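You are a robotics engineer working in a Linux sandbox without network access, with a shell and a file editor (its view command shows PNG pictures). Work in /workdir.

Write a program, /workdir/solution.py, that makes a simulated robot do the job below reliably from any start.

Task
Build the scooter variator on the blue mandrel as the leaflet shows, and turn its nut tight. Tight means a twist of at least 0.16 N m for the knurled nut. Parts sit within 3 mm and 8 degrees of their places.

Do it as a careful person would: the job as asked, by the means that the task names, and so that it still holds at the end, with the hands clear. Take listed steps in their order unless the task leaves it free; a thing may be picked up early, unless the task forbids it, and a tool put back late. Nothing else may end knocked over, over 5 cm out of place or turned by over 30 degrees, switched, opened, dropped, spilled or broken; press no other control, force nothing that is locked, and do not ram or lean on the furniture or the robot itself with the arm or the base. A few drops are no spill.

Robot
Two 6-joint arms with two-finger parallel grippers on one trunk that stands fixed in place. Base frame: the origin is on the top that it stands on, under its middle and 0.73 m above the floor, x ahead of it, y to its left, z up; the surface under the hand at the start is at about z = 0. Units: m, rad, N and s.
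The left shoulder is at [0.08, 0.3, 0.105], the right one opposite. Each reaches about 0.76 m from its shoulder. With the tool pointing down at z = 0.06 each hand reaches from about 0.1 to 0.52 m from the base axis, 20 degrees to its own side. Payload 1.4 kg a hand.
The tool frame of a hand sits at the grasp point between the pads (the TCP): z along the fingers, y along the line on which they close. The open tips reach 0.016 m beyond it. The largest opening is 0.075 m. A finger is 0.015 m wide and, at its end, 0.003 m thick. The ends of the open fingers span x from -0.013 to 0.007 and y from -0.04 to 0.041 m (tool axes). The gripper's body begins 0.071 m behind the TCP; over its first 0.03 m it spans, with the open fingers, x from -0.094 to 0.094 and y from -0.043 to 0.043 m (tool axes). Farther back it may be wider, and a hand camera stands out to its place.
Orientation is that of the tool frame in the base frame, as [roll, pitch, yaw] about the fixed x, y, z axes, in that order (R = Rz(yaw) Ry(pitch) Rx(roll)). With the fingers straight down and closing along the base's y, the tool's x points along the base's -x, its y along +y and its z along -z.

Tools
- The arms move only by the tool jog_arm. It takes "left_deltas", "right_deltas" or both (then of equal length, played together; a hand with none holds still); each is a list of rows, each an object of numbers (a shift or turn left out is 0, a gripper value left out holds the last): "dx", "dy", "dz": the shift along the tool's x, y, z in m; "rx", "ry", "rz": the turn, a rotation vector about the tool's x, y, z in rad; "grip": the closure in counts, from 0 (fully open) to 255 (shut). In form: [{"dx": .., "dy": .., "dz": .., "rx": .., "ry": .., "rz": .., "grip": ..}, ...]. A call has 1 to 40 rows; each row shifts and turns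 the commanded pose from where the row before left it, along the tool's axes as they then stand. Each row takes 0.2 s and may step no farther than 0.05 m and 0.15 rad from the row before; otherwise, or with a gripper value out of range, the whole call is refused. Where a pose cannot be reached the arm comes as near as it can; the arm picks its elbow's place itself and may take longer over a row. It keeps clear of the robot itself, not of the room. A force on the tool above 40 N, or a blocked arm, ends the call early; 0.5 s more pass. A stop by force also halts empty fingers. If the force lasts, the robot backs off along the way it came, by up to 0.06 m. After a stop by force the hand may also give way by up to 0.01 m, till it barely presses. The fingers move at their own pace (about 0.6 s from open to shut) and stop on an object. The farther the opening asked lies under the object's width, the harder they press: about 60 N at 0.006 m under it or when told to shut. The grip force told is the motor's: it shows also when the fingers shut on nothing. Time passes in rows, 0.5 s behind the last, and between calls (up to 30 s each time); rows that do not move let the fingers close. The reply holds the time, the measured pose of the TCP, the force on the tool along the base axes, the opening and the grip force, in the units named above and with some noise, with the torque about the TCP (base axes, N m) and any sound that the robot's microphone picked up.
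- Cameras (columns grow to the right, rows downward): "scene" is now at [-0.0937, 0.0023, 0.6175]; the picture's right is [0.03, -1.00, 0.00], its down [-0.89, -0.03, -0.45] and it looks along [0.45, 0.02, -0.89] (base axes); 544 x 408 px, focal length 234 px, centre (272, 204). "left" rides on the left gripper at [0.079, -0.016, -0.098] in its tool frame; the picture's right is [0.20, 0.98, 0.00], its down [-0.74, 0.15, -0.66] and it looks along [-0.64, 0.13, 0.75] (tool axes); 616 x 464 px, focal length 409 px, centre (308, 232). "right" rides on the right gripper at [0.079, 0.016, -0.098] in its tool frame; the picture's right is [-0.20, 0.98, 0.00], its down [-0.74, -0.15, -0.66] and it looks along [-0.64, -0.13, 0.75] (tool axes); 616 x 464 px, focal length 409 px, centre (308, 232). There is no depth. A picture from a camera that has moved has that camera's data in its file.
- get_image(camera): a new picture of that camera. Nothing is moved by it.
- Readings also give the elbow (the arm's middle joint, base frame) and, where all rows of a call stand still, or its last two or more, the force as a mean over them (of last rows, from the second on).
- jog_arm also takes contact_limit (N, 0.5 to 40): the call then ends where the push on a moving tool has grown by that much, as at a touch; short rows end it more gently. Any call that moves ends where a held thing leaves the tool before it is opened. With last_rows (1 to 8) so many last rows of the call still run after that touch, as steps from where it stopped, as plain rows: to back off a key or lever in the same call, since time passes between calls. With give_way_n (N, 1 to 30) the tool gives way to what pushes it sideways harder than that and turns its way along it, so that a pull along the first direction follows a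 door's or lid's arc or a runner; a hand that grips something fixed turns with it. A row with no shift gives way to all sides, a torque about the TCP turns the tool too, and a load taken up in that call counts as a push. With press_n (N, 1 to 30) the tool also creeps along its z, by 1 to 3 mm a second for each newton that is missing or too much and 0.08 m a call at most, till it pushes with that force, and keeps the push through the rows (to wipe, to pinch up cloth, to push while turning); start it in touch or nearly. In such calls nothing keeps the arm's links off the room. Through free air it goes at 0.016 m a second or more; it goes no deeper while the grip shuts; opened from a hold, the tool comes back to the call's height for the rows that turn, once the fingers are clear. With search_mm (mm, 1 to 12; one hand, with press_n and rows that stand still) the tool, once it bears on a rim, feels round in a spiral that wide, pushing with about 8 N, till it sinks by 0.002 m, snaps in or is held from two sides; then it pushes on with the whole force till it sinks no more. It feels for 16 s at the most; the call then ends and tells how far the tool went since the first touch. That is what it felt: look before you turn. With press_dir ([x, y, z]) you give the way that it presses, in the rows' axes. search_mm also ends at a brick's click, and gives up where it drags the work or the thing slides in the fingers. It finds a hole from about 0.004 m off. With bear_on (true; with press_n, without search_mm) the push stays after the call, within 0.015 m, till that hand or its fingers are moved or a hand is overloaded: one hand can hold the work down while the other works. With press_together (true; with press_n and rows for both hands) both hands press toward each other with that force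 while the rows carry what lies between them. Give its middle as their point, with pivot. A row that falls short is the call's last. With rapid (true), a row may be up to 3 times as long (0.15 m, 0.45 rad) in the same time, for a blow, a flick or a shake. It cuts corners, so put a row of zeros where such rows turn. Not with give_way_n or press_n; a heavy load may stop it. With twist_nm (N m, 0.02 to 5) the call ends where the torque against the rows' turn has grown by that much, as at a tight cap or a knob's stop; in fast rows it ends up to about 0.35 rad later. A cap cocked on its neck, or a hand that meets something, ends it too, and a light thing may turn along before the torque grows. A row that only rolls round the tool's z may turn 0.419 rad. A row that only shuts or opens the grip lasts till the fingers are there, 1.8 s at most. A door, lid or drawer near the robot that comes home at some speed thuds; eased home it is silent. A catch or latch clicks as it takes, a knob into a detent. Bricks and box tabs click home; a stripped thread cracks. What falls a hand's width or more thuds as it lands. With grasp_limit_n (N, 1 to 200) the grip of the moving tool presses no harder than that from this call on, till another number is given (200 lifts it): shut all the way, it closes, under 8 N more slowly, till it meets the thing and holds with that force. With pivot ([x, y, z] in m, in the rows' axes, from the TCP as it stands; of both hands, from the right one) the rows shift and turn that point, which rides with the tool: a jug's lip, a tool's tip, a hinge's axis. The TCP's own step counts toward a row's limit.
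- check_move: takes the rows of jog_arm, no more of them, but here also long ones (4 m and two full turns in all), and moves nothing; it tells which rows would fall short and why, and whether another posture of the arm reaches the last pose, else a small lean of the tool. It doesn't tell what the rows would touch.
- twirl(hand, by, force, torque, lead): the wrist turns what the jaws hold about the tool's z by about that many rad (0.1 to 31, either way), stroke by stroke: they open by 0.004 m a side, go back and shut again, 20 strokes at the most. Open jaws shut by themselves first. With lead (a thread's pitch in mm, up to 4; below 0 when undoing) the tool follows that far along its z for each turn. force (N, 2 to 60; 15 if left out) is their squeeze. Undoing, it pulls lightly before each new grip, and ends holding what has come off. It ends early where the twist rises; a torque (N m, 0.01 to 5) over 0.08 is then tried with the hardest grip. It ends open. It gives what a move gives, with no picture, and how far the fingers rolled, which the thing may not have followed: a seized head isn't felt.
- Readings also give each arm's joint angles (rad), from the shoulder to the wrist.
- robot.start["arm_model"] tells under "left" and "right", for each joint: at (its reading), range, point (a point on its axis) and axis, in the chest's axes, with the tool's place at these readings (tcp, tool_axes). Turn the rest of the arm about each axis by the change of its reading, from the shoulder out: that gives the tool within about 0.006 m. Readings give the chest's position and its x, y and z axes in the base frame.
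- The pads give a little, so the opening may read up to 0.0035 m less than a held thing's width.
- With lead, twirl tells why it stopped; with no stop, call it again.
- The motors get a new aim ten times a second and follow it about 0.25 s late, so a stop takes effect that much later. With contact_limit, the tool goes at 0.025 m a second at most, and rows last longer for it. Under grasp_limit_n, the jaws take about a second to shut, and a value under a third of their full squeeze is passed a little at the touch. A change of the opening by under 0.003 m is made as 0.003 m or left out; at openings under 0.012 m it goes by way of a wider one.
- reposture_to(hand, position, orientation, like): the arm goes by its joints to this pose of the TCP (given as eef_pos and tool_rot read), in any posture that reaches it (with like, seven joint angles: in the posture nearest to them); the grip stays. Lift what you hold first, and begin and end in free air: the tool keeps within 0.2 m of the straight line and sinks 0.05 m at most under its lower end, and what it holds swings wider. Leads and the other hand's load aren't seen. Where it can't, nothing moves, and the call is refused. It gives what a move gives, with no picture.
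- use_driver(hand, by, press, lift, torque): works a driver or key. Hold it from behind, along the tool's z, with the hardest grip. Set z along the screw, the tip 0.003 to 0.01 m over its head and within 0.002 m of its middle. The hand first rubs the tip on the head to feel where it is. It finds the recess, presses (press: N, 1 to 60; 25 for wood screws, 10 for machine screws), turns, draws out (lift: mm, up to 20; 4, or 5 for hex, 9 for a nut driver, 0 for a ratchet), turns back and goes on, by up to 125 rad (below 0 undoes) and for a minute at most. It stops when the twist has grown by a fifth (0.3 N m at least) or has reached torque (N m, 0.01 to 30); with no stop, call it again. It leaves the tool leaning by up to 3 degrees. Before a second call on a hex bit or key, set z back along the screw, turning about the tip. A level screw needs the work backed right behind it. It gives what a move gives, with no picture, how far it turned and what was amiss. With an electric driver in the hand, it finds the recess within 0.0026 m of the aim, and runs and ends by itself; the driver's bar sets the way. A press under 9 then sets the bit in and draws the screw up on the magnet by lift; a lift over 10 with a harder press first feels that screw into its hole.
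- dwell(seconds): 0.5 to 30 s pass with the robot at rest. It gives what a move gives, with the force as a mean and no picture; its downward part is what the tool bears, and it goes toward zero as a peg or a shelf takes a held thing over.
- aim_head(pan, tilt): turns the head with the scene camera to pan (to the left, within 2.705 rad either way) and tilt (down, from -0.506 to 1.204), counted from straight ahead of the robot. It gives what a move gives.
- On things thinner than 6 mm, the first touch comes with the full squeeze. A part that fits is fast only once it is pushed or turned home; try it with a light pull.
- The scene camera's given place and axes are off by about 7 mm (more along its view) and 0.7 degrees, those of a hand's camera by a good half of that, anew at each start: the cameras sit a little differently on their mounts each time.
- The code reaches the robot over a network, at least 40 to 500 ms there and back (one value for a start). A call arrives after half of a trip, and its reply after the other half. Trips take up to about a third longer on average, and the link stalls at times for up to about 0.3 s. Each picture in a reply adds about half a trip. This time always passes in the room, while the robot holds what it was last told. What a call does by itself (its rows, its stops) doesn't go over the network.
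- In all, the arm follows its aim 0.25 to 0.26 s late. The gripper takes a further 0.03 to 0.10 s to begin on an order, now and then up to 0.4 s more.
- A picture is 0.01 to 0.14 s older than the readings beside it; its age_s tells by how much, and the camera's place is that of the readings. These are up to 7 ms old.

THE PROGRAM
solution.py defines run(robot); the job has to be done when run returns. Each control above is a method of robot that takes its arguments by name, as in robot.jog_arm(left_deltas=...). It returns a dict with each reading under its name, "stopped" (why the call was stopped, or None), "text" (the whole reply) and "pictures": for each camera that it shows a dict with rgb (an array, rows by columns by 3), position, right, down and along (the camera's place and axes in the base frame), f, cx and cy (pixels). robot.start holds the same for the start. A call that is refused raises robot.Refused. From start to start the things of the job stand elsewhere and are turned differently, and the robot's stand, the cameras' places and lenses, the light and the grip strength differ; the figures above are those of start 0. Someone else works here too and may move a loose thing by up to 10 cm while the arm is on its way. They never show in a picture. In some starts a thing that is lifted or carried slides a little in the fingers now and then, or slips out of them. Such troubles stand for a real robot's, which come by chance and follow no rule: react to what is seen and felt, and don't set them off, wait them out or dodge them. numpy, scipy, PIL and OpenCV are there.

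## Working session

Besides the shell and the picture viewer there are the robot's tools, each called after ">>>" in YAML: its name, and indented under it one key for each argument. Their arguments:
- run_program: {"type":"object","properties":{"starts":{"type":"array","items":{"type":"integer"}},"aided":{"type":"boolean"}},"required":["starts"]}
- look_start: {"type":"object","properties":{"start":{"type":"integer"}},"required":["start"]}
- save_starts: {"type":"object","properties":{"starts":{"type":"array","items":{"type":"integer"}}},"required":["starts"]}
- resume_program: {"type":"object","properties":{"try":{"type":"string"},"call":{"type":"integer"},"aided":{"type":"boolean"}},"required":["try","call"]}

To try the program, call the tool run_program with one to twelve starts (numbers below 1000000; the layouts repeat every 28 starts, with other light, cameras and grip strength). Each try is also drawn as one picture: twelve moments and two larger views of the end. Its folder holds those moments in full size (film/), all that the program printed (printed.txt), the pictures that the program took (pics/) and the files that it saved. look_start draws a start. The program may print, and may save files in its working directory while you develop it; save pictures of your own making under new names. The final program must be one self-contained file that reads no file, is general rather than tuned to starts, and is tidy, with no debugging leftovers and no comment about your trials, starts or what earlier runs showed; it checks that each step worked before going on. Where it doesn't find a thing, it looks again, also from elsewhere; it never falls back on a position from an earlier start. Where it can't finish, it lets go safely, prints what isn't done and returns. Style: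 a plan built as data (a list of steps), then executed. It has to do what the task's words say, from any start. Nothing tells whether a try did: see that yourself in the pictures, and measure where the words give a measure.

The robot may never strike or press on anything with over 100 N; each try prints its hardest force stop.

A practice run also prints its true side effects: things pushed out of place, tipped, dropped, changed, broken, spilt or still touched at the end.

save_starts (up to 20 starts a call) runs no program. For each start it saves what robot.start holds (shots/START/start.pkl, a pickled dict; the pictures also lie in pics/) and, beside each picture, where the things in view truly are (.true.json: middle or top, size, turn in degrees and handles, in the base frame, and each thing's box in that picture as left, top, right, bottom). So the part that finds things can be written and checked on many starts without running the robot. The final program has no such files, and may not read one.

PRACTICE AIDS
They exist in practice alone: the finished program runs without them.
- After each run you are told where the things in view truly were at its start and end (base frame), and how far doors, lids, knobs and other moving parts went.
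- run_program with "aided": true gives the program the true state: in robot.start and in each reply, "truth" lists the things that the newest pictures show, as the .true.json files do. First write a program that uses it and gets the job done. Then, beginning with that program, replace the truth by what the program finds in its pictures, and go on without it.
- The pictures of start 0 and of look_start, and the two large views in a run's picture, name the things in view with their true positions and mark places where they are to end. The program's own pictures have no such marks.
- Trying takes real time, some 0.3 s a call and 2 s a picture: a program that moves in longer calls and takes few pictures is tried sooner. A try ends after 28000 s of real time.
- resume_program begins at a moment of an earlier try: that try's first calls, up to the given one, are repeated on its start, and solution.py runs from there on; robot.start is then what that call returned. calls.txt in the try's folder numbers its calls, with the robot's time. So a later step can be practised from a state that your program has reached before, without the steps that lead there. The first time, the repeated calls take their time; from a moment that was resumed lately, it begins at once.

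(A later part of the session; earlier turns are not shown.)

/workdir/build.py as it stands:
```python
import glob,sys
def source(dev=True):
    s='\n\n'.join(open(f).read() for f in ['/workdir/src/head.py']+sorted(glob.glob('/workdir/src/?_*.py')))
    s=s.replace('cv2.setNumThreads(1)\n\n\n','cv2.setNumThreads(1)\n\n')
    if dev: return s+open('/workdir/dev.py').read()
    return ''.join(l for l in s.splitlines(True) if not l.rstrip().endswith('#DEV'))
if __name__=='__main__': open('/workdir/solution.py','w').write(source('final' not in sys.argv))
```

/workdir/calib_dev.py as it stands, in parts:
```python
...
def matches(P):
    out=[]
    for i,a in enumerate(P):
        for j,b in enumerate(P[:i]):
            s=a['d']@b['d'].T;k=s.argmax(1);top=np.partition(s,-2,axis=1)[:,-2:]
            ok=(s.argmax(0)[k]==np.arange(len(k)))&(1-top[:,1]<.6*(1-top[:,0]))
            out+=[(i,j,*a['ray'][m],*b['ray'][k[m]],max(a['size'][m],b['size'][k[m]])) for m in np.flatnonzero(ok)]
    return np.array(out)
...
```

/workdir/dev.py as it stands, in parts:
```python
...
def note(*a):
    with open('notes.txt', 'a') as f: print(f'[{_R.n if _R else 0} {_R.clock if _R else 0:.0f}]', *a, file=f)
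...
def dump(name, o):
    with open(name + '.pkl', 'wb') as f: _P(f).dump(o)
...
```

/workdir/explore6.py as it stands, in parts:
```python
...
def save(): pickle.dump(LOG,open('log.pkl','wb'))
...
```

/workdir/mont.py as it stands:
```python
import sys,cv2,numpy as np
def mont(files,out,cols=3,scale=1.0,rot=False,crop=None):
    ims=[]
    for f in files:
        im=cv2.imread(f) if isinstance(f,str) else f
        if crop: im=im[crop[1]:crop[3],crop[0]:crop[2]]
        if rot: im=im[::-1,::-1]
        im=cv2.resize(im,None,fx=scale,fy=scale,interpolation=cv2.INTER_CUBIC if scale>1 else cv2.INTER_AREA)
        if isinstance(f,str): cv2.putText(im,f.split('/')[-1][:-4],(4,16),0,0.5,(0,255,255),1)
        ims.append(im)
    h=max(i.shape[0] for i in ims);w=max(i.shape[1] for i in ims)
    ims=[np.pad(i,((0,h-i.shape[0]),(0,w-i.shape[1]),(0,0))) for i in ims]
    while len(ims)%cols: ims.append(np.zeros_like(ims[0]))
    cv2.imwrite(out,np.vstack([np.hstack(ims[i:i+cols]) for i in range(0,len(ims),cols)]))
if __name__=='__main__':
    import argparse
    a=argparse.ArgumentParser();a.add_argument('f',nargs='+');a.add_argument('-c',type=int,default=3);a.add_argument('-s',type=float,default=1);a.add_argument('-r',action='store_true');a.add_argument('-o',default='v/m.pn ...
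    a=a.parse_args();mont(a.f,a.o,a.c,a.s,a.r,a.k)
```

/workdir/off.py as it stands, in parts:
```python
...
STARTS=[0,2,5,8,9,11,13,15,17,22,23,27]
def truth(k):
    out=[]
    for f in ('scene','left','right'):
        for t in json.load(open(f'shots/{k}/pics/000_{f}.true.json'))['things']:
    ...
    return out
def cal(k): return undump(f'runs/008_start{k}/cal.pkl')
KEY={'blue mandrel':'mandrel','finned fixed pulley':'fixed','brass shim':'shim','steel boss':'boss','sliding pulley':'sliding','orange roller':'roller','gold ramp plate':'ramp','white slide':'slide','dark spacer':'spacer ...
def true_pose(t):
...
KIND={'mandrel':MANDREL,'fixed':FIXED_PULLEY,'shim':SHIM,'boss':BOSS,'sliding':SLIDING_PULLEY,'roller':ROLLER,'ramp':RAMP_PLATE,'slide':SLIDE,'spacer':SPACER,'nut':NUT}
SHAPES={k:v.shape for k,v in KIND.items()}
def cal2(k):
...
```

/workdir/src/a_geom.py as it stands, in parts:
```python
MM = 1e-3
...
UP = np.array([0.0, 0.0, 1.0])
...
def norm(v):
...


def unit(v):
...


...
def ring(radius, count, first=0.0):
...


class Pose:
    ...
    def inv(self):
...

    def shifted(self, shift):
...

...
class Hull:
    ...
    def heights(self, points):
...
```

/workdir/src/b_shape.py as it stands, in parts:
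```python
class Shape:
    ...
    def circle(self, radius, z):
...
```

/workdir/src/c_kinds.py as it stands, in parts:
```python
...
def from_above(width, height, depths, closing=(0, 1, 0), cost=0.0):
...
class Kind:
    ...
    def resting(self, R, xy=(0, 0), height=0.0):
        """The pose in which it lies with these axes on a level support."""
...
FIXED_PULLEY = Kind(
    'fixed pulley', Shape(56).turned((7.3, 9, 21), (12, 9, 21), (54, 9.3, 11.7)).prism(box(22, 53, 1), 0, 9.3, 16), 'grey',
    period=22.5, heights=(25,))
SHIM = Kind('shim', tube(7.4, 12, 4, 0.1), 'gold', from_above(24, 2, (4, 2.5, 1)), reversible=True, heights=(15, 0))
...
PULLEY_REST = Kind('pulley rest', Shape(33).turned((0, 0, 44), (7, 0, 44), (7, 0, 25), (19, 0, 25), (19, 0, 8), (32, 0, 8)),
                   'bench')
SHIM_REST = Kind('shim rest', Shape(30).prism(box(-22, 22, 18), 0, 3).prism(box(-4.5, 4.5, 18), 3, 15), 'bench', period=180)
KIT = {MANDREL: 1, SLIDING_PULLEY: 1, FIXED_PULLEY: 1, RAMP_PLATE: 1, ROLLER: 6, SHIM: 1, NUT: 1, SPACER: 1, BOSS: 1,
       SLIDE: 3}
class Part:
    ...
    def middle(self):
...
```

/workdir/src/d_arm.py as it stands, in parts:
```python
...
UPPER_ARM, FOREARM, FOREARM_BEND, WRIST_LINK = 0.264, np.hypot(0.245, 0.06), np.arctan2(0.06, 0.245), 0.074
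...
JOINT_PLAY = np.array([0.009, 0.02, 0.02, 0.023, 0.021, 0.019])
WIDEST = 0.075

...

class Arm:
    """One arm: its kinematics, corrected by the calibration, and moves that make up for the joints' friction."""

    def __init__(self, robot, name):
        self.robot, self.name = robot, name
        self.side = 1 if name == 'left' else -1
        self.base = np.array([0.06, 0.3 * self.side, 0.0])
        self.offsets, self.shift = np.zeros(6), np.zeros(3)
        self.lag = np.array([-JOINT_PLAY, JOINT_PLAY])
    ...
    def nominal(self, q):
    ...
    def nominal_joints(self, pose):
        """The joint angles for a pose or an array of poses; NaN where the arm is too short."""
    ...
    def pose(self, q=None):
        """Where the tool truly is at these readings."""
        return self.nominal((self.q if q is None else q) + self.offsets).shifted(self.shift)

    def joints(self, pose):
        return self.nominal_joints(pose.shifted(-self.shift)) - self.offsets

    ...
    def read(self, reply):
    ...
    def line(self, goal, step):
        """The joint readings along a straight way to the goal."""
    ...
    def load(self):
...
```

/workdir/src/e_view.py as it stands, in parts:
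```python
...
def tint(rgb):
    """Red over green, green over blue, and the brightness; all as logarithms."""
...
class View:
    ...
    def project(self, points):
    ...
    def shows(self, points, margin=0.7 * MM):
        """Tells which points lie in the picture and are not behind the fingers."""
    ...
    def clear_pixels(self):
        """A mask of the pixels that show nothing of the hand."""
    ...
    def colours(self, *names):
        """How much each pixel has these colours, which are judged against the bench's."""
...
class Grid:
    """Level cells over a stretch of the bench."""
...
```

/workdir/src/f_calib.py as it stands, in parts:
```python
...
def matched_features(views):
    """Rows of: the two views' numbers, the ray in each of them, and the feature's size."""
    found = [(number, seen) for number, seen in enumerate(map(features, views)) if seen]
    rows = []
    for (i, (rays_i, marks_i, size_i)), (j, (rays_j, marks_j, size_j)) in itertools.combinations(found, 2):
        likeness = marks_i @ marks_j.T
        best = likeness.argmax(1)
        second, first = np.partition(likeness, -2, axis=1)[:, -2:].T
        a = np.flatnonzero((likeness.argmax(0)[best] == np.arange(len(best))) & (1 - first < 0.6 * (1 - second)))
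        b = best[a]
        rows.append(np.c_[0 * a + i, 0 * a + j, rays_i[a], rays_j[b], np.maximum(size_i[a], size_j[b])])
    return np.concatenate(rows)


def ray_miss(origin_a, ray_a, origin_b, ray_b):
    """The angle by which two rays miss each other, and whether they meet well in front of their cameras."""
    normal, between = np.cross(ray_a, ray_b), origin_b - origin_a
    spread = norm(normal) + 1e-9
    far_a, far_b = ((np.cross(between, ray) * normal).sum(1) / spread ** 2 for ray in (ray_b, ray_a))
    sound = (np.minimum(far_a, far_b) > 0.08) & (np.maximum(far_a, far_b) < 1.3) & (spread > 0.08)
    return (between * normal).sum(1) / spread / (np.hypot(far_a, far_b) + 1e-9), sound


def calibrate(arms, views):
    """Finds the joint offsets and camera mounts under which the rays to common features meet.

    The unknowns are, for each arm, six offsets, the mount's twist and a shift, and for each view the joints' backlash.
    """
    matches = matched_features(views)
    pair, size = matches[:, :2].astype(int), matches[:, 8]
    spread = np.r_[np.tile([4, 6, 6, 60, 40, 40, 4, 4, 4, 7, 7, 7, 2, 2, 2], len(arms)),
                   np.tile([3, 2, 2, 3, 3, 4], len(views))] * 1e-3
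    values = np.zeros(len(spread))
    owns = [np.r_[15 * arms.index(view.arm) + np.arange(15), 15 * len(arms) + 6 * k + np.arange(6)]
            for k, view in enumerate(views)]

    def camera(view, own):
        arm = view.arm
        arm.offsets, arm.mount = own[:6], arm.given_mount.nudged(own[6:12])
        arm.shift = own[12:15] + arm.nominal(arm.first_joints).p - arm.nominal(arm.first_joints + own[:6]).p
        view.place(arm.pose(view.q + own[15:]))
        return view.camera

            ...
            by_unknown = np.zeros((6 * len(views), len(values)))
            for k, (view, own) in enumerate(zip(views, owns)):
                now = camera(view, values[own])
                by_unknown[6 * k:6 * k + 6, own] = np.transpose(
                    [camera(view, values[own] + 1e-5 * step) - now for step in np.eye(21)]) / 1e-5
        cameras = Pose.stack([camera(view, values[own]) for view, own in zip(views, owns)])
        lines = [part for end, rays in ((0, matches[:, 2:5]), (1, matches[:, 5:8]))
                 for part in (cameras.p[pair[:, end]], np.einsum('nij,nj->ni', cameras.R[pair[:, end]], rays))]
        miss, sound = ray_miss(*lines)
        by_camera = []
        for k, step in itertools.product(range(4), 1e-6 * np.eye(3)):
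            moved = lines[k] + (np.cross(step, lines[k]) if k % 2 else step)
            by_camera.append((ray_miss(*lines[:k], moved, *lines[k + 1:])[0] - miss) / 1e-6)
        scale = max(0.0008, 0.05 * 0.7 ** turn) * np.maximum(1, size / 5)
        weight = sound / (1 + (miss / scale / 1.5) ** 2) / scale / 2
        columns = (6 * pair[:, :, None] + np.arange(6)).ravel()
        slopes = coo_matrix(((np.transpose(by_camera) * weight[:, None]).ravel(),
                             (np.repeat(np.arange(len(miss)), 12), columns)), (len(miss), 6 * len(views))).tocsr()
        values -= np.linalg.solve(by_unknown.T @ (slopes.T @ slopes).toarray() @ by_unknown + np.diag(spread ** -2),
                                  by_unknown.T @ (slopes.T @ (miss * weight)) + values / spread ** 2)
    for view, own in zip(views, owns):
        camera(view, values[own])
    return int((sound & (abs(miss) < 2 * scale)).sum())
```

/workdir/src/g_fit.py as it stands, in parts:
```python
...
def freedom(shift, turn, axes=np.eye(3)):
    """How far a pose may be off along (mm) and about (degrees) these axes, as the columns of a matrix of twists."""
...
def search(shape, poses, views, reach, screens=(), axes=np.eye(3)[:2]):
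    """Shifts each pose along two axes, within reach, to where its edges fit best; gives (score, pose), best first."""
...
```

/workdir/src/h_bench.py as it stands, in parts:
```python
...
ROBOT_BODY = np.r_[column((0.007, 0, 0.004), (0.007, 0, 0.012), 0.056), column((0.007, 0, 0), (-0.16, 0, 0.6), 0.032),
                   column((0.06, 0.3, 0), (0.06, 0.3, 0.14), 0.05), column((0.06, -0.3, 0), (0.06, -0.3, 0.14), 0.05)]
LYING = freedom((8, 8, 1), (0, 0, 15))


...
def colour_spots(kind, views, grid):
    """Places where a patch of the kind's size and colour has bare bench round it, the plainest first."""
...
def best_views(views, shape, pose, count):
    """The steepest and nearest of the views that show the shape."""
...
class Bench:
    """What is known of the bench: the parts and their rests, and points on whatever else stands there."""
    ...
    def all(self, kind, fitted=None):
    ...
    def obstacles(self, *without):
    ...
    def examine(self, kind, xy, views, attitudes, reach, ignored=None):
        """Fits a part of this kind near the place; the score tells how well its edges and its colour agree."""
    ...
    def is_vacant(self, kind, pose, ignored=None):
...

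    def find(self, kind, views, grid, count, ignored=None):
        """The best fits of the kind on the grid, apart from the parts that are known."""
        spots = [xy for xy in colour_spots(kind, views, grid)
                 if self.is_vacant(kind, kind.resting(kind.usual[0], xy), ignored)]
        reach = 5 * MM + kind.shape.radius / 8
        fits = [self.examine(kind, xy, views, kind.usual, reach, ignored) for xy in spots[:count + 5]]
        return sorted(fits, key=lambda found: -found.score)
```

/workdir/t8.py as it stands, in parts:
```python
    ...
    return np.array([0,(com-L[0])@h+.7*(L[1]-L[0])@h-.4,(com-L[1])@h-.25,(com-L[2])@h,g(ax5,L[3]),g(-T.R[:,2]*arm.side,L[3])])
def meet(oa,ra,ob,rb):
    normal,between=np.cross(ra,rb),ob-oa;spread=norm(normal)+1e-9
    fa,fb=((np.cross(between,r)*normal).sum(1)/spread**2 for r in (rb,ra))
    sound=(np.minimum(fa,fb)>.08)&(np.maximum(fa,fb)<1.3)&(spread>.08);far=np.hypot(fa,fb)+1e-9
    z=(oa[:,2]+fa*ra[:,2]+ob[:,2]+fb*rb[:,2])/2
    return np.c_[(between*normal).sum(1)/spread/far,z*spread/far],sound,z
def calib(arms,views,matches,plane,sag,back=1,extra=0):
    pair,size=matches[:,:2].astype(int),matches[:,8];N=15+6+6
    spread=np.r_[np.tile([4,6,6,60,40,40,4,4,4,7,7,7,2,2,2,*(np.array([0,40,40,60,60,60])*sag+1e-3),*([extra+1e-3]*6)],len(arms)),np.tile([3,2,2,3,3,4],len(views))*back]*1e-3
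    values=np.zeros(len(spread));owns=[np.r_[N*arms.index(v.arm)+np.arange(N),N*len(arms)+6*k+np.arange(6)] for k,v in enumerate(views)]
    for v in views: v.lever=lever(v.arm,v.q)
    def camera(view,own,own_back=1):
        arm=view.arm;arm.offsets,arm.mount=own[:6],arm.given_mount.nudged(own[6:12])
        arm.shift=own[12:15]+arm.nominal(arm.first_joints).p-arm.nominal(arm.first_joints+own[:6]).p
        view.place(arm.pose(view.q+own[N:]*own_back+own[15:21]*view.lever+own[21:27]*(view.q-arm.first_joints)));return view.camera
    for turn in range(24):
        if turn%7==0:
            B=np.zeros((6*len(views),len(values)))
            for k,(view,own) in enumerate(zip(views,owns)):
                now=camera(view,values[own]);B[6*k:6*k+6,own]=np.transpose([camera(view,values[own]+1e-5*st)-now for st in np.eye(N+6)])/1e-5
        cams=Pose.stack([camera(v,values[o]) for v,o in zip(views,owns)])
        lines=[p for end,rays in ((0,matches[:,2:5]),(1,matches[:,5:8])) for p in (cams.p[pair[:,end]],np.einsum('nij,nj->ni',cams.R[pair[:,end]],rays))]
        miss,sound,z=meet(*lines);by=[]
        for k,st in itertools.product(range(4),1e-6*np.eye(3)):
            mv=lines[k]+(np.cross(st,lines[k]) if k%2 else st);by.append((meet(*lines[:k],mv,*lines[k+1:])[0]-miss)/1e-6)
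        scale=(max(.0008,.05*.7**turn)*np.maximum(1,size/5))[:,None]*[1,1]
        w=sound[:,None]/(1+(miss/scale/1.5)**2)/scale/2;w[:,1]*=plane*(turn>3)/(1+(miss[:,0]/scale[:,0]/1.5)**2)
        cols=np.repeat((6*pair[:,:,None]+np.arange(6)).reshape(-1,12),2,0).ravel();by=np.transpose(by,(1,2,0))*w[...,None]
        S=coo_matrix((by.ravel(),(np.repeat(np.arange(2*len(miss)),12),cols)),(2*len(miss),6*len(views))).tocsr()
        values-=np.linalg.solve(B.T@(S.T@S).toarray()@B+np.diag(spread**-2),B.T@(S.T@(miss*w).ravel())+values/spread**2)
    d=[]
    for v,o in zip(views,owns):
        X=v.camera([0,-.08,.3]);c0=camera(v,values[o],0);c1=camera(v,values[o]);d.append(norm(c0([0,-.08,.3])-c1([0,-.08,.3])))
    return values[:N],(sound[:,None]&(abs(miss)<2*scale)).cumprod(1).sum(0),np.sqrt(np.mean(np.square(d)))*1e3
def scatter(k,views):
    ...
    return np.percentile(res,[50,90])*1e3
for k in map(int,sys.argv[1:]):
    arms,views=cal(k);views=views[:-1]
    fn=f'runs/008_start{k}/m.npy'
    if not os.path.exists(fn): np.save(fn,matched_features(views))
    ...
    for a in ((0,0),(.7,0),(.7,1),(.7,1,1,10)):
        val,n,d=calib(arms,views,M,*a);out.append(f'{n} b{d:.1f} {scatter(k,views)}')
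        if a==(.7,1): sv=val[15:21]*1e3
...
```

```bash
cd /workdir; cat > t9.py <<'E'
src=open('t8.py').read().split('for k in map(int')[0]
src=src.replace("def meet(oa,ra,ob,rb):","def meet(oa,ra,ob,rb):\n    global H").replace("z*spread/far]","(z-np.nan_to_num(H))*spread/far*~np.isnan(H)]").replace("pair,size=matches[:,:2].astype(int),matches[:,8];","global H,VAL,OWN;H=matches[:,9];pair,size=matches[:,:2].astype(int),matches[:,8];").replace("    d=[]\n","    d=[];VAL=values;OWN=owns\n")
exec(src)
def part_matches(k,views):
    T=[t for t in truth(k) if t['name'] in KEY];rows=[]
    for t in T:
        s=SHAPES[KEY[t['name']]];P=true_pose(t);seen=[]
        scr=[(SHAPES[KEY[o['name']]],true_pose(o)) for o in T if o is not t and SHAPES[KEY[o['name']]].radius>.03]
        for v in best_views(views,s,P,9):
            if v.shows(P(s.points)).mean()<.7: continue
            f=fit(s,search(s,[P],[v],.014,scr)[0][1],[v],freedom((10,10,0),(0,0,5)),scr)
            if f.score>.45: seen.append((views.index(v),unit(v.camera.inv()(f.pose(s.middle)))))
        rows+=[[i,j,*a,*b,3,P(s.middle)[2]] for (i,a),(j,b) in itertools.combinations(seen,2)]
    return np.array(rows)
if __name__=='__main__':
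  data=[]
  for k in map(int,sys.argv[1:]):
    arms,views=cal(k);views=views[:-1];M=np.load(f'runs/008_start{k}/m.npy');M=np.c_[M,np.nan*M[:,0]];PM=part_matches(k,views);M=np.r_[M,PM];np.save(f'runs/008_start{k}/m2.npy',M);out=[]
    for a in ((1,1,1,10),(1,1),(1,0)):
        val,n,d=calib(arms,views,M,*a);out.append(f'{n} b{d:.1f} {scatter(k,views)}')
        if a==(1,1): sv=val[15:21]*1e3
        if len(a)==4: gv=val[21:]*1e3
    data+=[[k,v.arm.side,*v.q,*v.lever,*VAL[o][-6:]] for v,o in zip(views,OWN)]
    print(k,len(PM),*out,'sag',sv.round(),'gain',gv.round(),'shift',val[12:15]*1e3,flush=True)
  np.save(f'back{sys.argv[1]}.npy',data)
E
python t9.py 0 2 5 8 9 11 > a.txt 2>&1 & python t9.py 13 15 17 22 23 27 > b.txt 2>&1; wait; cat a.txt b.txt
python - <<'E'
import numpy as np,cv2
D=np.r_[np.load('back0.npy'),np.load('back13.npy')];im=np.full((2*260,6*300,3),255,np.uint8)
for r,off in enumerate((8,2)):
  for j in range(6):
    x=D[:,off+j];y=D[:,14+j]*1e3;x=(x-x.min())/(np.ptp(x)+1e-9);cv2.line(im,(j*300,r*260+130),(j*300+290,r*260+130),(0,0,0));cv2.putText(im,f'J{j+1} {D[:,off+j].min():.2f}..{D[:,off+j].max():.2f}',(j*300+5,r*260+15),0,.5,(0,0,0))
    for a,b,s in zip(x,y,D[:,1]): cv2.circle(im,(int(j*300+5+a*280),int(r*260+130-b*10)),2,(255,0,0) if s>0 else (0,0,255),-1)
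cv2.imwrite('v/m.png',im)
E
```

```text
0 165 [5009 4973] b1.4 [0.3 1.1] [4994 4951] b1.6 [0.4 1. ] [5000 4956] b1.8 [0.4 1. ] sag [ 0.  9.  6. 54. 98.  3.] gain [-3. -1. -4. -6. -9.  1.] shift [ 0.5 -0.  -2.6]
2 114 [2754 2747] b1.2 [0.2 0.5] [2737 2730] b1.2 [0.2 0.5] [2728 2721] b1.3 [0.2 0.6] sag [ 0. 11. -2. 38. 66.  4.] gain [-3.  2. -2. -5. -7. -0.] shift [-0.3 -0.1 -1.8]
5 174 [5655 5596] b1.4 [0.3 1.6] [5657 5599] b1.6 [0.3 1.7] [5664 5604] b1.7 [0.3 1.8] sag [ 0.  4.  5. 17. 44.  2.] gain [-2. -5. -6. -6. -4.  0.] shift [ 0.2 -0.1 -2.5]
8 194 [3936 3870] b1.2 [0.4 1.4] [3929 3874] b1.4 [0.4 1.2] [3922 3885] b1.6 [0.3 0.7] sag [ 0.  6.  8. 24. 82.  6.] gain [-0. -3. -3. -4. -7. -1.] shift [-0.4  0.9 -2.3]
9 185 [5088 5038] b1.2 [0.3 1.8] [5090 5042] b1.4 [0.2 1.7] [5089 5042] b1.6 [0.2 1.8] sag [ 0. 17. 18. 30. 78.  2.] gain [-1.  1. -5. -9. -7. -0.] shift [-0.  -0.1 -1.5]
11 65 [1842 1821] b1.1 [0.5 2. ] [1844 1822] b1.2 [0.5 2.2] [1831 1811] b1.2 [0.6 2.4] sag [ 0. 13. 14. 37. 30. -0.] gain [-2.  0.  5. -1. -4.  1.] shift [-1.3 -2.8  0.4]
13 179 [3917 3885] b1.4 [0.2 0.8] [3916 3883] b1.5 [0.2 0.8] [3910 3869] b1.6 [0.2 0.9] sag [ 0. 11. 21. 26. 36.  1.] gain [-0. -3. -2. -6. -4.  0.] shift [-0.1  0.6 -2.4]
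15 136 [4752 4728] b1.3 [0.2 1. ] [4751 4728] b1.4 [0.2 1. ] [4756 4729] b1.6 [0.2 1. ] sag [ 0. 11. 17.  4. 33.  1.] gain [-2. -1. -2. -5. -3.  1.] shift [-2.4  0.3 -1. ]
17 203 [4805 4754] b1.3 [0.2 2.1] [4800 4749] b1.4 [0.2 2. ] [4797 4746] b1.6 [0.2 2. ] sag [ 0.  8.  8. 35. 44. -0.] gain [-0. -4. -2. -4. -4.  1.] shift [ 0.6 -1.1 -2.2]
22 119 [5302 5268] b1.2 [0.2 1.1] [5303 5272] b1.3 [0.1 1.1] [5292 5261] b1.7 [0.2 1. ] sag [ 0. 17. 12. 31. 80.  5.] gain [-3. -3. -2. -4. -7. -0.] shift [ 0.2 -1.  -2.9]
23 220 [5032 5007] b1.3 [0.1 0.7] [5024 5005] b1.5 [0.1 0.6] [5028 5010] b1.6 [0.1 0.6] sag [ 0. 10. 17. 22. 47.  2.] gain [-1. -2. -1. -2. -4. -1.] shift [-1.2 -0.4 -1.6]
27 196 [5886 5853] b1.3 [0.3 0.6] [5889 5862] b1.4 [0.3 0.5] [5918 5891] b1.6 [0.3 0.5] sag [ 0. 11. 20. 28. 30.  2.] gain [-2. -5. -1. -2. -4.  0.] shift [-2.5 -0.9 -2.6]
```

View /workdir/v/m.png

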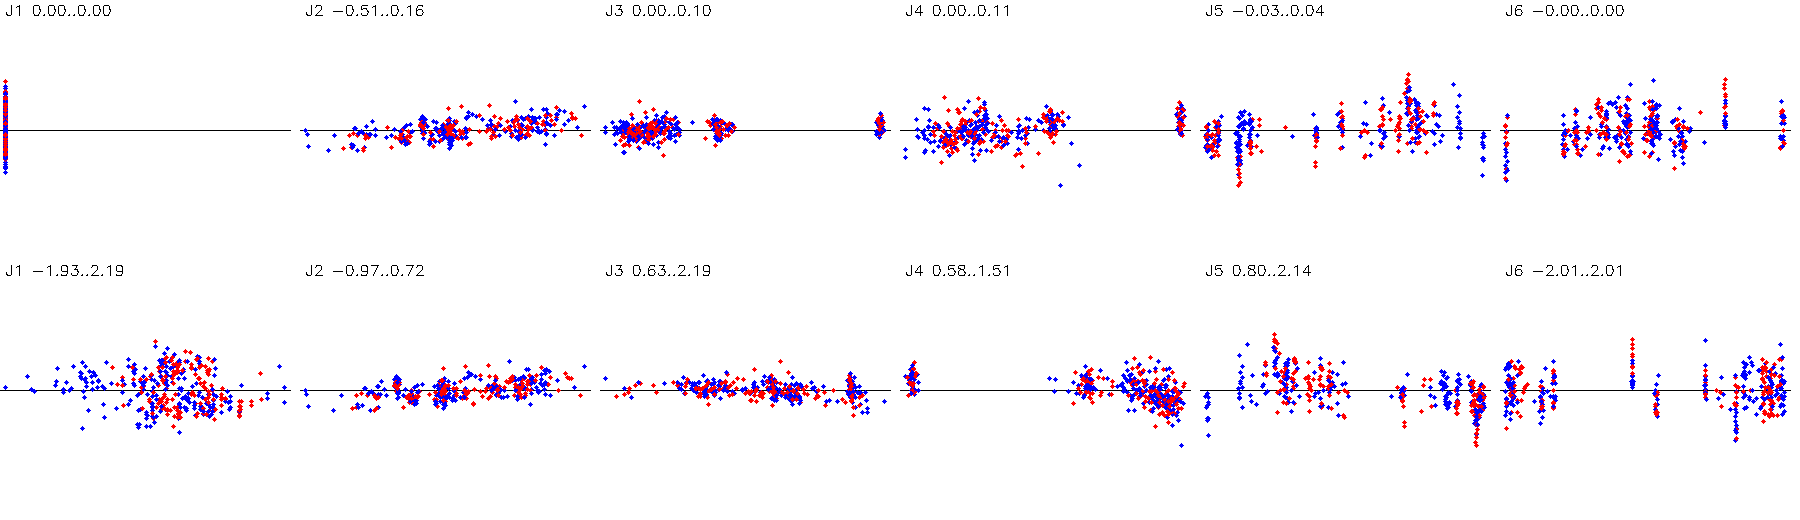

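```bash
cd /workdir; python - <<'E'
s=open('/workdir/src/f_calib.py').read()
s=s.replace('''"""Rows of: the two views' numbers, the ray in each of them, and the feature's size."""''','''"""Rows of: the two views' numbers, the ray in each of them, the feature's size, and its height if it is known."""''')
s=s.replace("np.maximum(size_i[a], size_j[b])])","np.maximum(size_i[a], size_j[b]), np.nan * a])")
a=s.index('def ray_miss');b=s.index('    spread = np.r_[np.tile')
s=s[:a]+'''def ray_miss(origin_a, ray_a, origin_b, ray_b, height):
    """The angles by which two rays miss each other and a known height, and whether they meet in front of the cameras."""
    normal, between = np.cross(ray_a, ray_b), origin_b - origin_a
    spread = norm(normal) + 1e-9
    far_a, far_b = ((np.cross(between, ray) * normal).sum(1) / spread ** 2 for ray in (ray_b, ray_a))
    sound = (np.minimum(far_a, far_b) > 0.08) & (np.maximum(far_a, far_b) < 1.3) & (spread > 0.08)
    above = (origin_a[:, 2] + far_a * ray_a[:, 2] + origin_b[:, 2] + far_b * ray_b[:, 2]) / 2 - height
    misses = np.c_[(between * normal).sum(1) / spread, np.nan_to_num(above) * spread]
    return misses / (np.hypot(far_a, far_b)[:, None] + 1e-9), sound[:, None]


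def calibrate(arms, views, matches):
    """Finds the joint offsets and camera mounts under which the rays to common features meet.

    The unknowns are, for each arm, six offsets, the mount's twist and a shift, and for each view the joints' backlash.
    """
    pair, size, height = matches[:, :2].astype(int), matches[:, 8:9], matches[:, 9]
'''+s[b:]
s=s.replace("np.tile([3, 2, 2, 3, 3, 4], len(views))","np.tile([3, 1.5, 1.5, 2.5, 3, 4], len(views))")
s=s.replace("miss, sound = ray_miss(*lines)","miss, sound = ray_miss(*lines, height)").replace("moved, *lines[k + 1:])[0]","moved, *lines[k + 1:], height)[0]")
s=s.replace('''        columns = (6 * pair[:, :, None] + np.arange(6)).ravel()
        slopes = coo_matrix(((np.transpose(by_camera) * weight[:, None]).ravel(),
                             (np.repeat(np.arange(len(miss)), 12), columns)), (len(miss), 6 * len(views))).tocsr()''','''        columns = np.repeat(6 * pair[:, :, None] + np.arange(6), 2, axis=0).ravel()
        slopes = coo_matrix(((np.dstack(by_camera) * weight[..., None]).ravel(),
                             (np.repeat(np.arange(miss.size), 12), columns)), (miss.size, 6 * len(views))).tocsr()''')
s=s.replace("(slopes.T @ (miss * weight))","(slopes.T @ (miss * weight).ravel())")
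s=s.replace("return int((sound & (abs(miss) < 2 * scale)).sum())","return int((sound & (abs(miss) < 2 * scale)).all(1).sum())")
s=s.replace("arm.nominal(arm.first_joints + own[:6]).p","arm.nominal(arm.first_joints + own[:6] + sag(arm.first_joints)).p - 2 * MM * UP")
s=s.replace("arm.shift = own[12:15] + arm.nominal(arm.first_joints).p - arm.nominal(arm.first_joints + own[:6] + sag(arm.first_joints)).p - 2 * MM * UP",
"arm.shift = own[12:15] + arm.nominal(arm.first_joints).p - arm.nominal(arm.first_joints + own[:6]).p")
open('/workdir/src/f_calib.py','w').write(s)

s=open('/workdir/src/d_arm.py').read()
s=s.replace('''class Arm:''','''def sag(q):
    """How far the joints give under the arm's weight."""
    return np.sin(np.cumsum(q[..., 1:4], -1) - [0, FOREARM_BEND, 0]) @ SAG


class Arm:''',1)
s=s.replace("WIDEST = 0.075","SAG = np.array([[0, 5, 0, 0, 0, 0], [0, 2.8, 3.2, 0, 0, 0], [0, 1.4, 1.7, 4.5, 0, 0]]) * 1e-3\nWIDEST = 0.075")
s=s.replace('''        return self.nominal((self.q if q is None else q) + self.offsets).shifted(self.shift)''','''        q = self.q if q is None else q
        return self.nominal(q + self.offsets + sag(q)).shifted(self.shift)''')
s=s.replace('''        return self.nominal_joints(pose.shifted(-self.shift)) - self.offsets''','''        q = self.nominal_joints(pose.shifted(-self.shift)) - self.offsets
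        return q - sag(q)''')
open('/workdir/src/d_arm.py','w').write(s)

s=open('/workdir/src/h_bench.py').read()
a=s.index('    def find(self')
s=s[:a]+'''    def find(self, kind, views, grid, count, attitudes, ignored=None):
        """Fits of the kind on the grid, apart from the parts that are known; the search ends at so many plain ones."""
        spots = [xy for xy in colour_spots(kind, views, grid)
                 if self.is_vacant(kind, kind.resting(attitudes[0], xy), ignored)]
        fits = []
        for xy in spots[:count + 11]:
            fits.append(self.examine(kind, xy, views, attitudes, 4 * MM + kind.shape.radius / 3.5, ignored))
            if len({tuple((found.pose.p / 0.02).round()) for found in fits if found.score > PLAIN}) >= count:
                break
        return [found for found in fits if self.is_vacant(kind, found.pose, ignored)]

    def missing(self):
        return {kind: count - len(self.all(kind)) for kind, count in KIT.items() if count > len(self.all(kind))}

    def take_stock(self, views, grid, rare=False):
        """Adds the missing parts that the views show, the large ones first; gives the places that remain doubtful."""
        doubtful = []
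        for large in (True, False):
            fits = [(found, kind) for kind, count in self.missing().items() if (kind.shape.radius > 0.03) == large
                    for found in self.find(kind, views, grid, count, kind.usual + kind.rare * rare)]
            for found, kind in sorted(fits, key=lambda pair: -pair[0].score):
                note('stock', kind.name, found.pose.p * 1e3, round(found.score, 2), kind in self.missing() and self.is_vacant(kind, found.pose)) if found.score > .25 else 0  #DEV
                if kind in self.missing() and self.is_vacant(kind, found.pose):
                    if found.score > PLAIN:
                        self.parts.append(Part(kind, found.pose))
                    else:
                        doubtful.append(found.pose.p)
        return doubtful

    def matched_parts(self, views):
        """Matches for the calibration: the rays to the parts' middles, whose heights are known."""
        rows = []
        for part in self.parts:
            shape, screens, rays = part.kind.shape, self.screens(part), []
            pose = part.kind.resting(part.pose.R, part.middle[:2], part.support())
            for view in best_views(views, shape, pose, 9):
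                start = search(shape, [pose], [view], 8 * MM, screens)[0][1]
                found = fit(shape, start, [view], freedom((8, 8, 0), (0, 0, 5)), screens)
                if found.score > 0.45 and view.shows(pose(shape.points)).mean() > 0.7:
                    rays.append((views.index(view), unit(view.camera.inv()(found.pose(shape.middle)))))
            rows += [[i, j, *a, *b, 3, pose(shape.middle)[2]] for (i, a), (j, b) in itertools.combinations(rays, 2)]
        return np.reshape(rows, (-1, 10))

    def refit(self, views):
        for part in self.parts:
            found = self.examine(part.kind, part.middle[:2], views, part.kind.usual, 5 * MM, part)
            part.pose = found.pose if found.score > PLAIN else part.pose

    def add_rests(self, views):
        for kind, rest in ((FIXED_PULLEY, PULLEY_REST), (SHIM, SHIM_REST)):
            for part in self.all(kind):
                if part.support() > 0:
                    stances = rest.stances(rest.usual, part.middle[:2], [0])
                    seen = best_views(views, rest.shape, stances[0], 4)
                    start = search(rest.shape, stances, seen, 0.6 * MM, self.screens())[0][1]
                    self.parts.append(Part(rest, fit(rest.shape, start, seen, freedom((0.3, 0.3, 0), (0, 0, 8)),
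                                                     self.screens()).pose))

    def map_clutter(self, views, grid):
        """Finds what else stands there: it is the space through which no view shows the bare bench or a known part."""
        levels = np.arange(5 * MM, 0.3, 7 * MM)
        free = np.zeros((len(levels), *grid.shape), bool)
        for view in views:
            bare = np.uint8(view.colours('bench')[0] > 0.4)
            for shape, pose in self.screens():
                corners = pose(shape.points + 4 * MM * unit(shape.points - shape.middle))
                if view.camera.inv()(corners)[:, 2].min() > 0.05:
                    cv2.fillConvexPoly(bare, cv2.convexHull(view.project(corners).astype(np.int32)), 1)
            bare = cv2.morphologyEx(bare, cv2.MORPH_CLOSE, np.ones((5, 5))) * view.clear_pixels()
            _, labels, sizes, _ = cv2.connectedComponentsWithStats(bare)
            bare = bare * np.float32(sizes[labels, -1] > 6000)
            for level, height in zip(free, levels):
                level |= view.from_above(bare, grid, height) * (height < view.camera.p[2] - 0.03) > 0.9
        to_bare = ndimage.distance_transform_edt(~free[0]) * grid.cell
        top = cv2.fillConvexPoly(np.zeros(grid.shape, np.uint8), cv2.convexHull(cv2.findNonZero(np.uint8(free[0]))), 1)
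        solid = np.cumprod(~free, 0) & (levels[:, None, None] < 0.07 + 2.7 * to_bare) & (top | (grid.xy[..., 0] > 0.45))
        solid[:, norm(grid.xy[..., None, :] - [(0.06, 0.3), (0.06, -0.3), (0, 0)]).min(-1) < 0.075] = 0
        level, i, j = np.nonzero(solid & ~ndimage.binary_erosion(solid, border_value=1))
        self.clutter = np.r_[ROBOT_BODY, np.c_[grid.xy[i, j], levels[level] + 3 * MM]]
'''
s=s.replace("LYING = freedom((8, 8, 1), (0, 0, 15))","LYING = freedom((8, 8, 1), (0, 0, 15))\nPLAIN = 0.38")
open('/workdir/src/h_bench.py','w').write(s)
s=open('/workdir/src/c_kinds.py').read()
s+='''
    def support(self):
        """The height of the usual support that it lies on."""
        lowest = self.pose(self.kind.shape.points)[:, 2].min()
        return self.kind.heights[abs(self.kind.heights - lowest).argmin()]
'''
open('/workdir/src/c_kinds.py','w').write(s)
E
cat > t6.py <<'E'
exec(open('off.py').read())
L=[];note=lambda *a:L.append(a)
for k in map(int,sys.argv[1:]):
    arms,views,m=cal2(k);views=views[:-1];t0=time.time();B=Bench();T=truth(k);grid=Grid((-.05,m[1]-.45),(.72,.85),.002)
    M=np.load(f'runs/008_start{k}/m.npy');M=np.c_[M,np.nan*M[:,0]];calibrate(arms,views,M);t1=time.time()
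    B.take_stock(views,grid);miss1=[x.name for x in B.missing()];t2=time.time()
    n=calibrate(arms,views,np.r_[M,B.matched_parts(views)]);B.refit(views);t3=time.time();B.take_stock(views,grid);B.add_rests(views);t4=time.time()
    B.map_clutter(views,Grid((-.1,m[1]-.55),(.8,1.05),.006));t5=time.time()
    out=[];E=[]
    for p in B.parts:
        t=min(T,key=lambda t:norm(p.middle[:2]-t['centre'][:2]));d=p.middle-t['centre']
        if p.kind in KIT:
            f=B.examine(p.kind,p.middle[:2],views,p.kind.usual,.002,p);ok=norm(d[:2])<.017 and KIND.get(KEY.get(t['name'])) is p.kind
            out.append(p.kind.name[:3]+f'{f.score*100:.0f}'+('' if ok else '?'))
            if ok: E.append(d)
    print(k,np.diff([t0,t1,t2,t3,t4,t5]).round(),miss1,[x.name for x in B.missing()],' '.join(out),np.mean(E,0)*1e3,np.std(E,0)*1e3,len(B.clutter),arms[0].shift*1e3,flush=True)
    dump(f'runs/008_start{k}/bench',(arms,B))
    im=np.zeros((330,400,3),np.uint8);P=B.obstacles();P=P[np.argsort(P[:,2])]
    for x,y,z in P: cv2.circle(im,(int(190-(y-m[1])*380),int(280-x*380)),1,cv2.applyColorMap(np.uint8([[min(255,30+np.sqrt(max(z,0)/.3)*225)]]),cv2.COLORMAP_TURBO)[0,0].tolist(),-1)
    cv2.putText(im,str(k),(3,325),0,.6,(255,255,255));cv2.imwrite(f'v/h{k}.png',im)
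E
python t6.py 0 2 5 8 9 11 > a.txt 2>&1 & python t6.py 13 15 17 22 23 27 > b.txt 2>&1; wait; cat a.txt b.txt; python -c "
from mont import *
mont([cv2.imread(f'v/h{k}.png') for k in (0,2,5,8,9,11,13,15,17,22,23,27)],'v/m.png',4,1.2)"
```

```text
Still running in the background as job /tmp/bash_jobs.1000/614300d5ba33 (pid 3168).
```

```bash
cd /workdir; cat a.txt b.txt; ps aux | grep t6 | head -4; free -m
```

```text
0 [ 1. 10.  8.  0.  1.] [] [] ram77 fix72 man65 sli62 spa74 shi74 nut66? rol56 bos56 sli54 sli52 sli50 rol49 rol49 rol44 rol43 rol47 [-1.  -0.7  0.2] [0.6 0.4 1.1] 18685 [16.3  3.3 -3.6]
2 [1. 9. 7. 0. 0.] [] [] fix81 ram79 man71 sli65 spa76 shi74? nut67 bos61? sli49 sli48 sli48? rol48 rol46 rol44 rol44 rol48 rol43 [ 0.9 -0.2  0.1] [0.8 0.6 1.2] 14951 [-4.3 -3.4 -1.3]
5 [1. 8. 7. 0. 0.] [] [] ram79 fix78 man62 sli61 spa74 shi71 bos65 nut64? sli52 rol51 rol49 rol49 rol47 sli45 rol44 sli46 rol44 [-2.4  0.4  0.5] [0.5 0.5 1.4] 16682 [-21.4   1.4   3.7]
8 [1. 9. 7. 0. 0.] [] [] ram76 fix72 man66 sli60 nut65? bos66 spa72 shi73 rol54 sli52 sli51 rol49 rol48 rol49 sli51 rol43 rol42 [-0.1 -0.3  0.2] [0.4 0.5 1.7] 20946 [ 1.8  2.6 -0.4]
9 [ 1. 15.  6.  0.  0.] [] [] ram77 fix79 man67 sli61 spa75 shi71? bos66 nut61 sli52 rol52 rol51 sli49 rol48 sli47? rol48 rol46 rol44 [-3.5 -1.4  0.3] [1.  0.7 1.4] 18889 [-4.2 -2.9  2. ]
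11 [ 1. 14.  7.  2.  0.] ['roller', 'slide'] [] ram72 fix69 man66 sli53 shi71 spa71 nut62 bos61 sli53 rol47 rol50 rol46? sli50? rol45? rol47 sli47? rol37 [-4.7 11.1  1. ] [1.3 1.3 2.2] 17220 [ 9.8  7.9 -2.4]
13 [ 1. 14.  8.  0.  1.] [] [] fix85 ram79 man67 sli65 spa75 shi73 sli67? bos60 nut65? rol55 rol56 sli54 sli48 rol48 rol48 rol48 rol40 [-1.8 -1.3 -0.2] [0.7 0.6 1. ] 17822 [ 2.6 -1.7 -0.4]
15 [1. 8. 7. 0. 0.] [] [] ram77 fix78 man64 sli59 spa70 shi65 nut63? bos52 rol52 sli50 rol50 sli48 rol47 rol47 sli46 rol43 rol41 [-2.6 -2.   0.4] [2.2 1.3 1.5] 18804 [ 1.9 -9.5 -1.7]
17 [ 1. 11.  7.  0.  0.] [] [] ram79 fix75 man67 sli51 spa66 nut67? bos65 shi64 rol56 sli54 rol51 sli50 rol49 rol48 rol47 sli38 rol42 [-3.   0.7  0.2] [0.4 0.6 1.3] 17818 [ 8.7 -2.6 -1.9]
22 [1. 7. 6. 0. 0.] [] [] ram75 fix70 sli60 man59 spa73 shi67 bos65 nut61? sli48 rol47 rol47 rol46 rol46 sli44 sli42 rol40 rol40 [-2.3 -0.5  0. ] [0.5 0.6 1.1] 17083 [-9.9 -1.8 -0.6]
23 [1. 7. 7. 0. 0.] [] [] ram78 fix76 man69 sli65 spa75 shi71? nut61 bos61 sli55 rol55 rol53 rol50? rol51 sli49 sli49 rol44 rol43? [-1.5 -0.2 -0. ] [1.3 1.1 1.2] 18134 [ 6.5 -7.3 -2.6]
27 [ 1. 11.  9.  0.  1.] [] [] fix81 ram78 sli64 man66 spa76 shi67 nut67 bos63 sli51 rol49 rol49 sli48 rol44 rol46 rol45? rol44? sli44 [-1.  -0.7  0.2] [0.9 1.1 0.9] 15983 [-12.9  -7.7  -0.3]
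agent     3191  0.0  0.0   4320  2668 ?        S    13:59   0:00 grep t6
               total        used        free      shared  buff/cache   available
Mem:            3984         566        3083          13         557        3417
Swap:              0           0           0
```

```bash
cd /workdir; sleep 20; ps aux | grep t6.py | wc -l; ls -la v/m.png
```

```text
3
-rw-r--r-- 1 agent agent 41137 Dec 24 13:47 v/m.png
```

```bash
cd /workdir; sleep 30; ps aux | grep t6.py | wc -l; ls -la v/m.png
```

```text
1
-rw-r--r-- 1 agent agent 1641091 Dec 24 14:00 v/m.png
```

View /workdir/v/m.png

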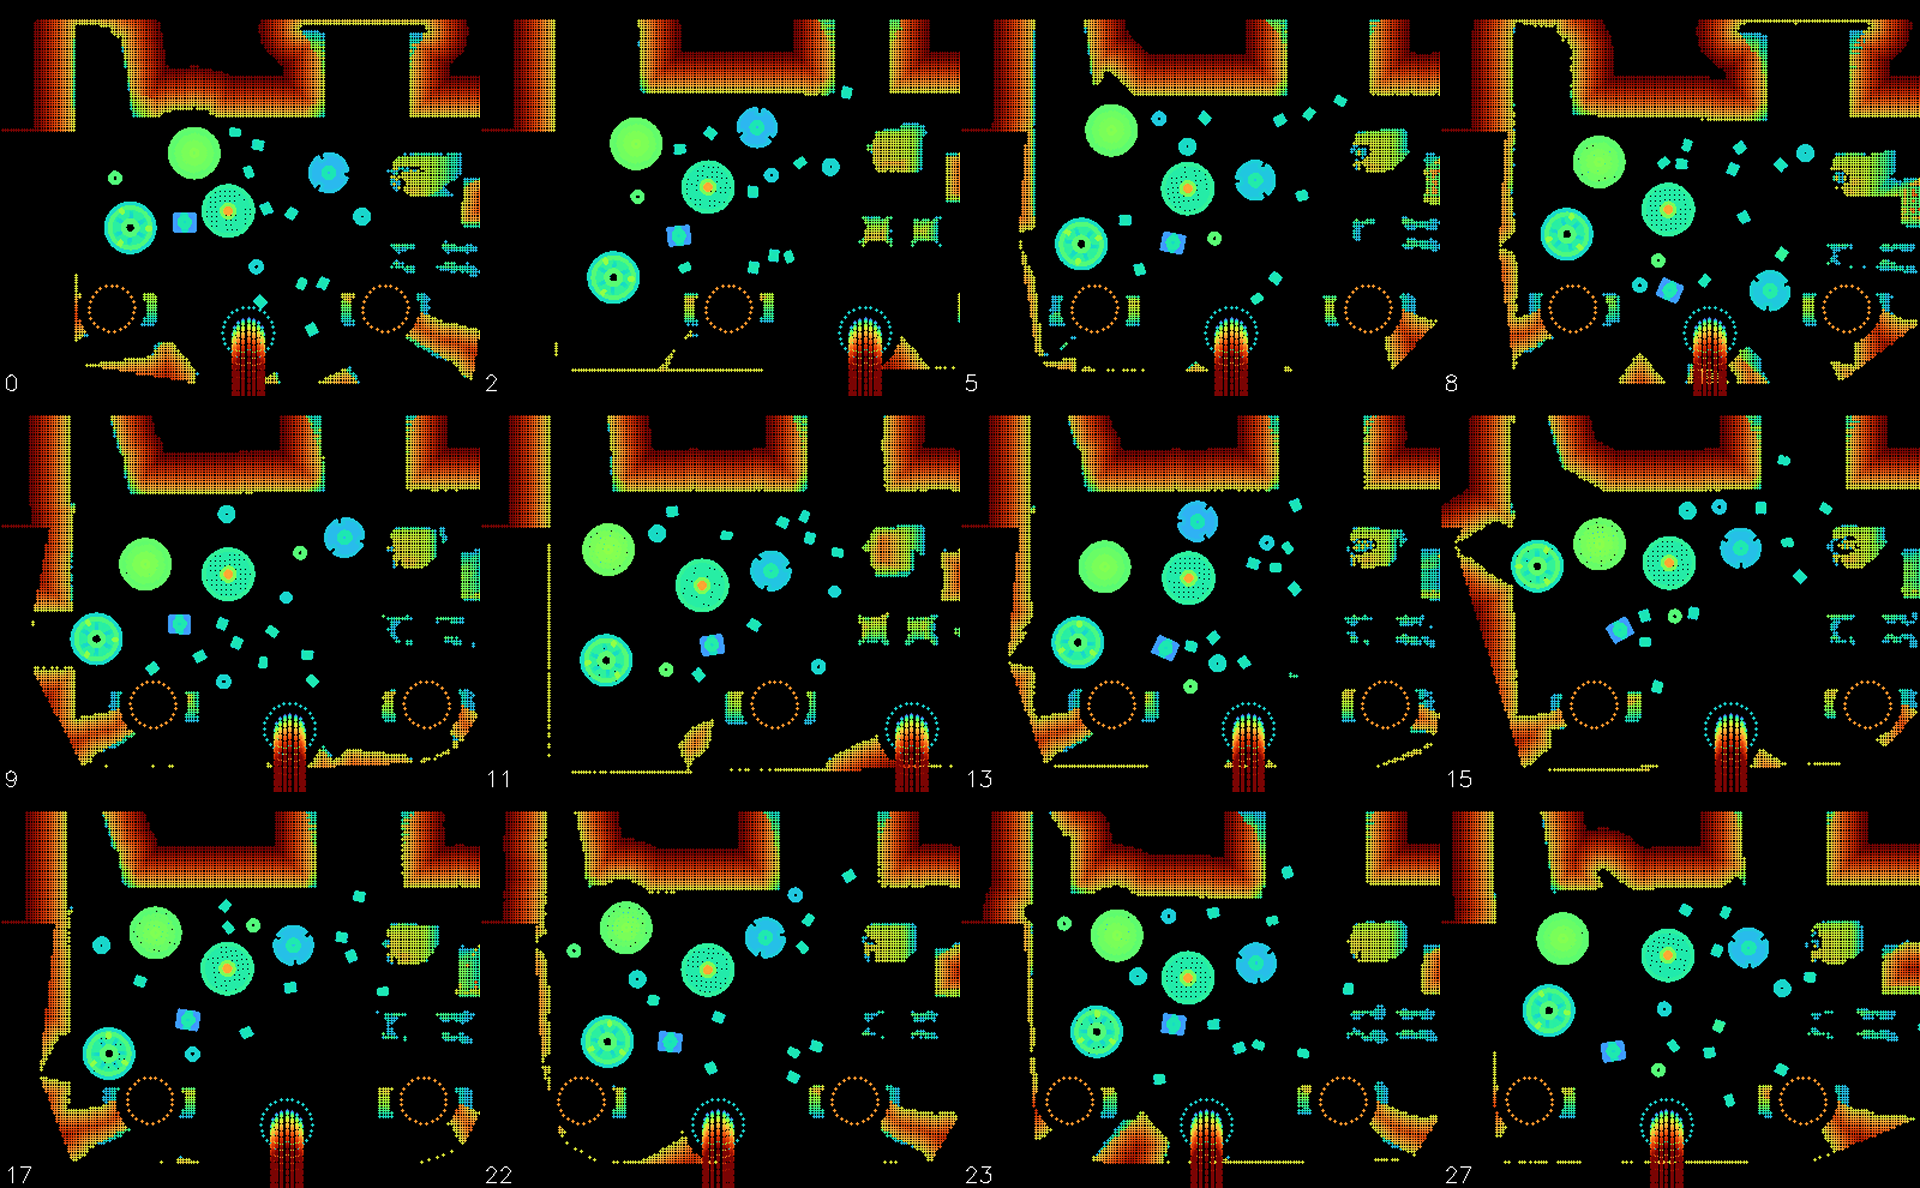

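```bash
cd /workdir; cat > t4.py <<'E'
exec(open('off.py').read())
ims=[];ms=[]
for k in STARTS[::2]:
    arms,views,m=cal2(k);grid=Grid((-.05,m[1]-.45),(.65,.8),.002);S=np.zeros((4,*grid.shape),np.float32)
    for view in views[:-1]:
        weight=(1+((grid.xy-view.camera.p[:2])**2).sum(-1)/(view.camera.p[2])**2)**-3;clear=np.float32(view.clear_pixels())
        for total,image in zip(S,(*cv2.split(tint(view.rgb)-view.bench_tint),1)): total+=weight*view.from_above(clear*image,grid,.009)
    T=S[:3]/(S[3]+.01);ms.append(np.uint8(np.clip(128+np.dstack([T[2]*200,T[1]*600,T[0]*600]),0,255))[::-1,::-1])
arms,views,m=cal2(0)
for v in views[:-1]:
    X=np.array([.19,-.14,.01])
    if v.shows(X+np.c_[ring(.05,8),np.zeros(8)]).all():
        u=v.project(X[None])[0].astype(int);ims.append(cv2.resize(v.rgb[max(0,u[1]-100):u[1]+100,max(0,u[0]-100):u[0]+100,::-1],None,fx=2,fy=2,interpolation=cv2.INTER_CUBIC))
mont(ms+ims[:6],'v/m.png',4)
E
timeout 200 python t4.py
```

```text
(no output)
```

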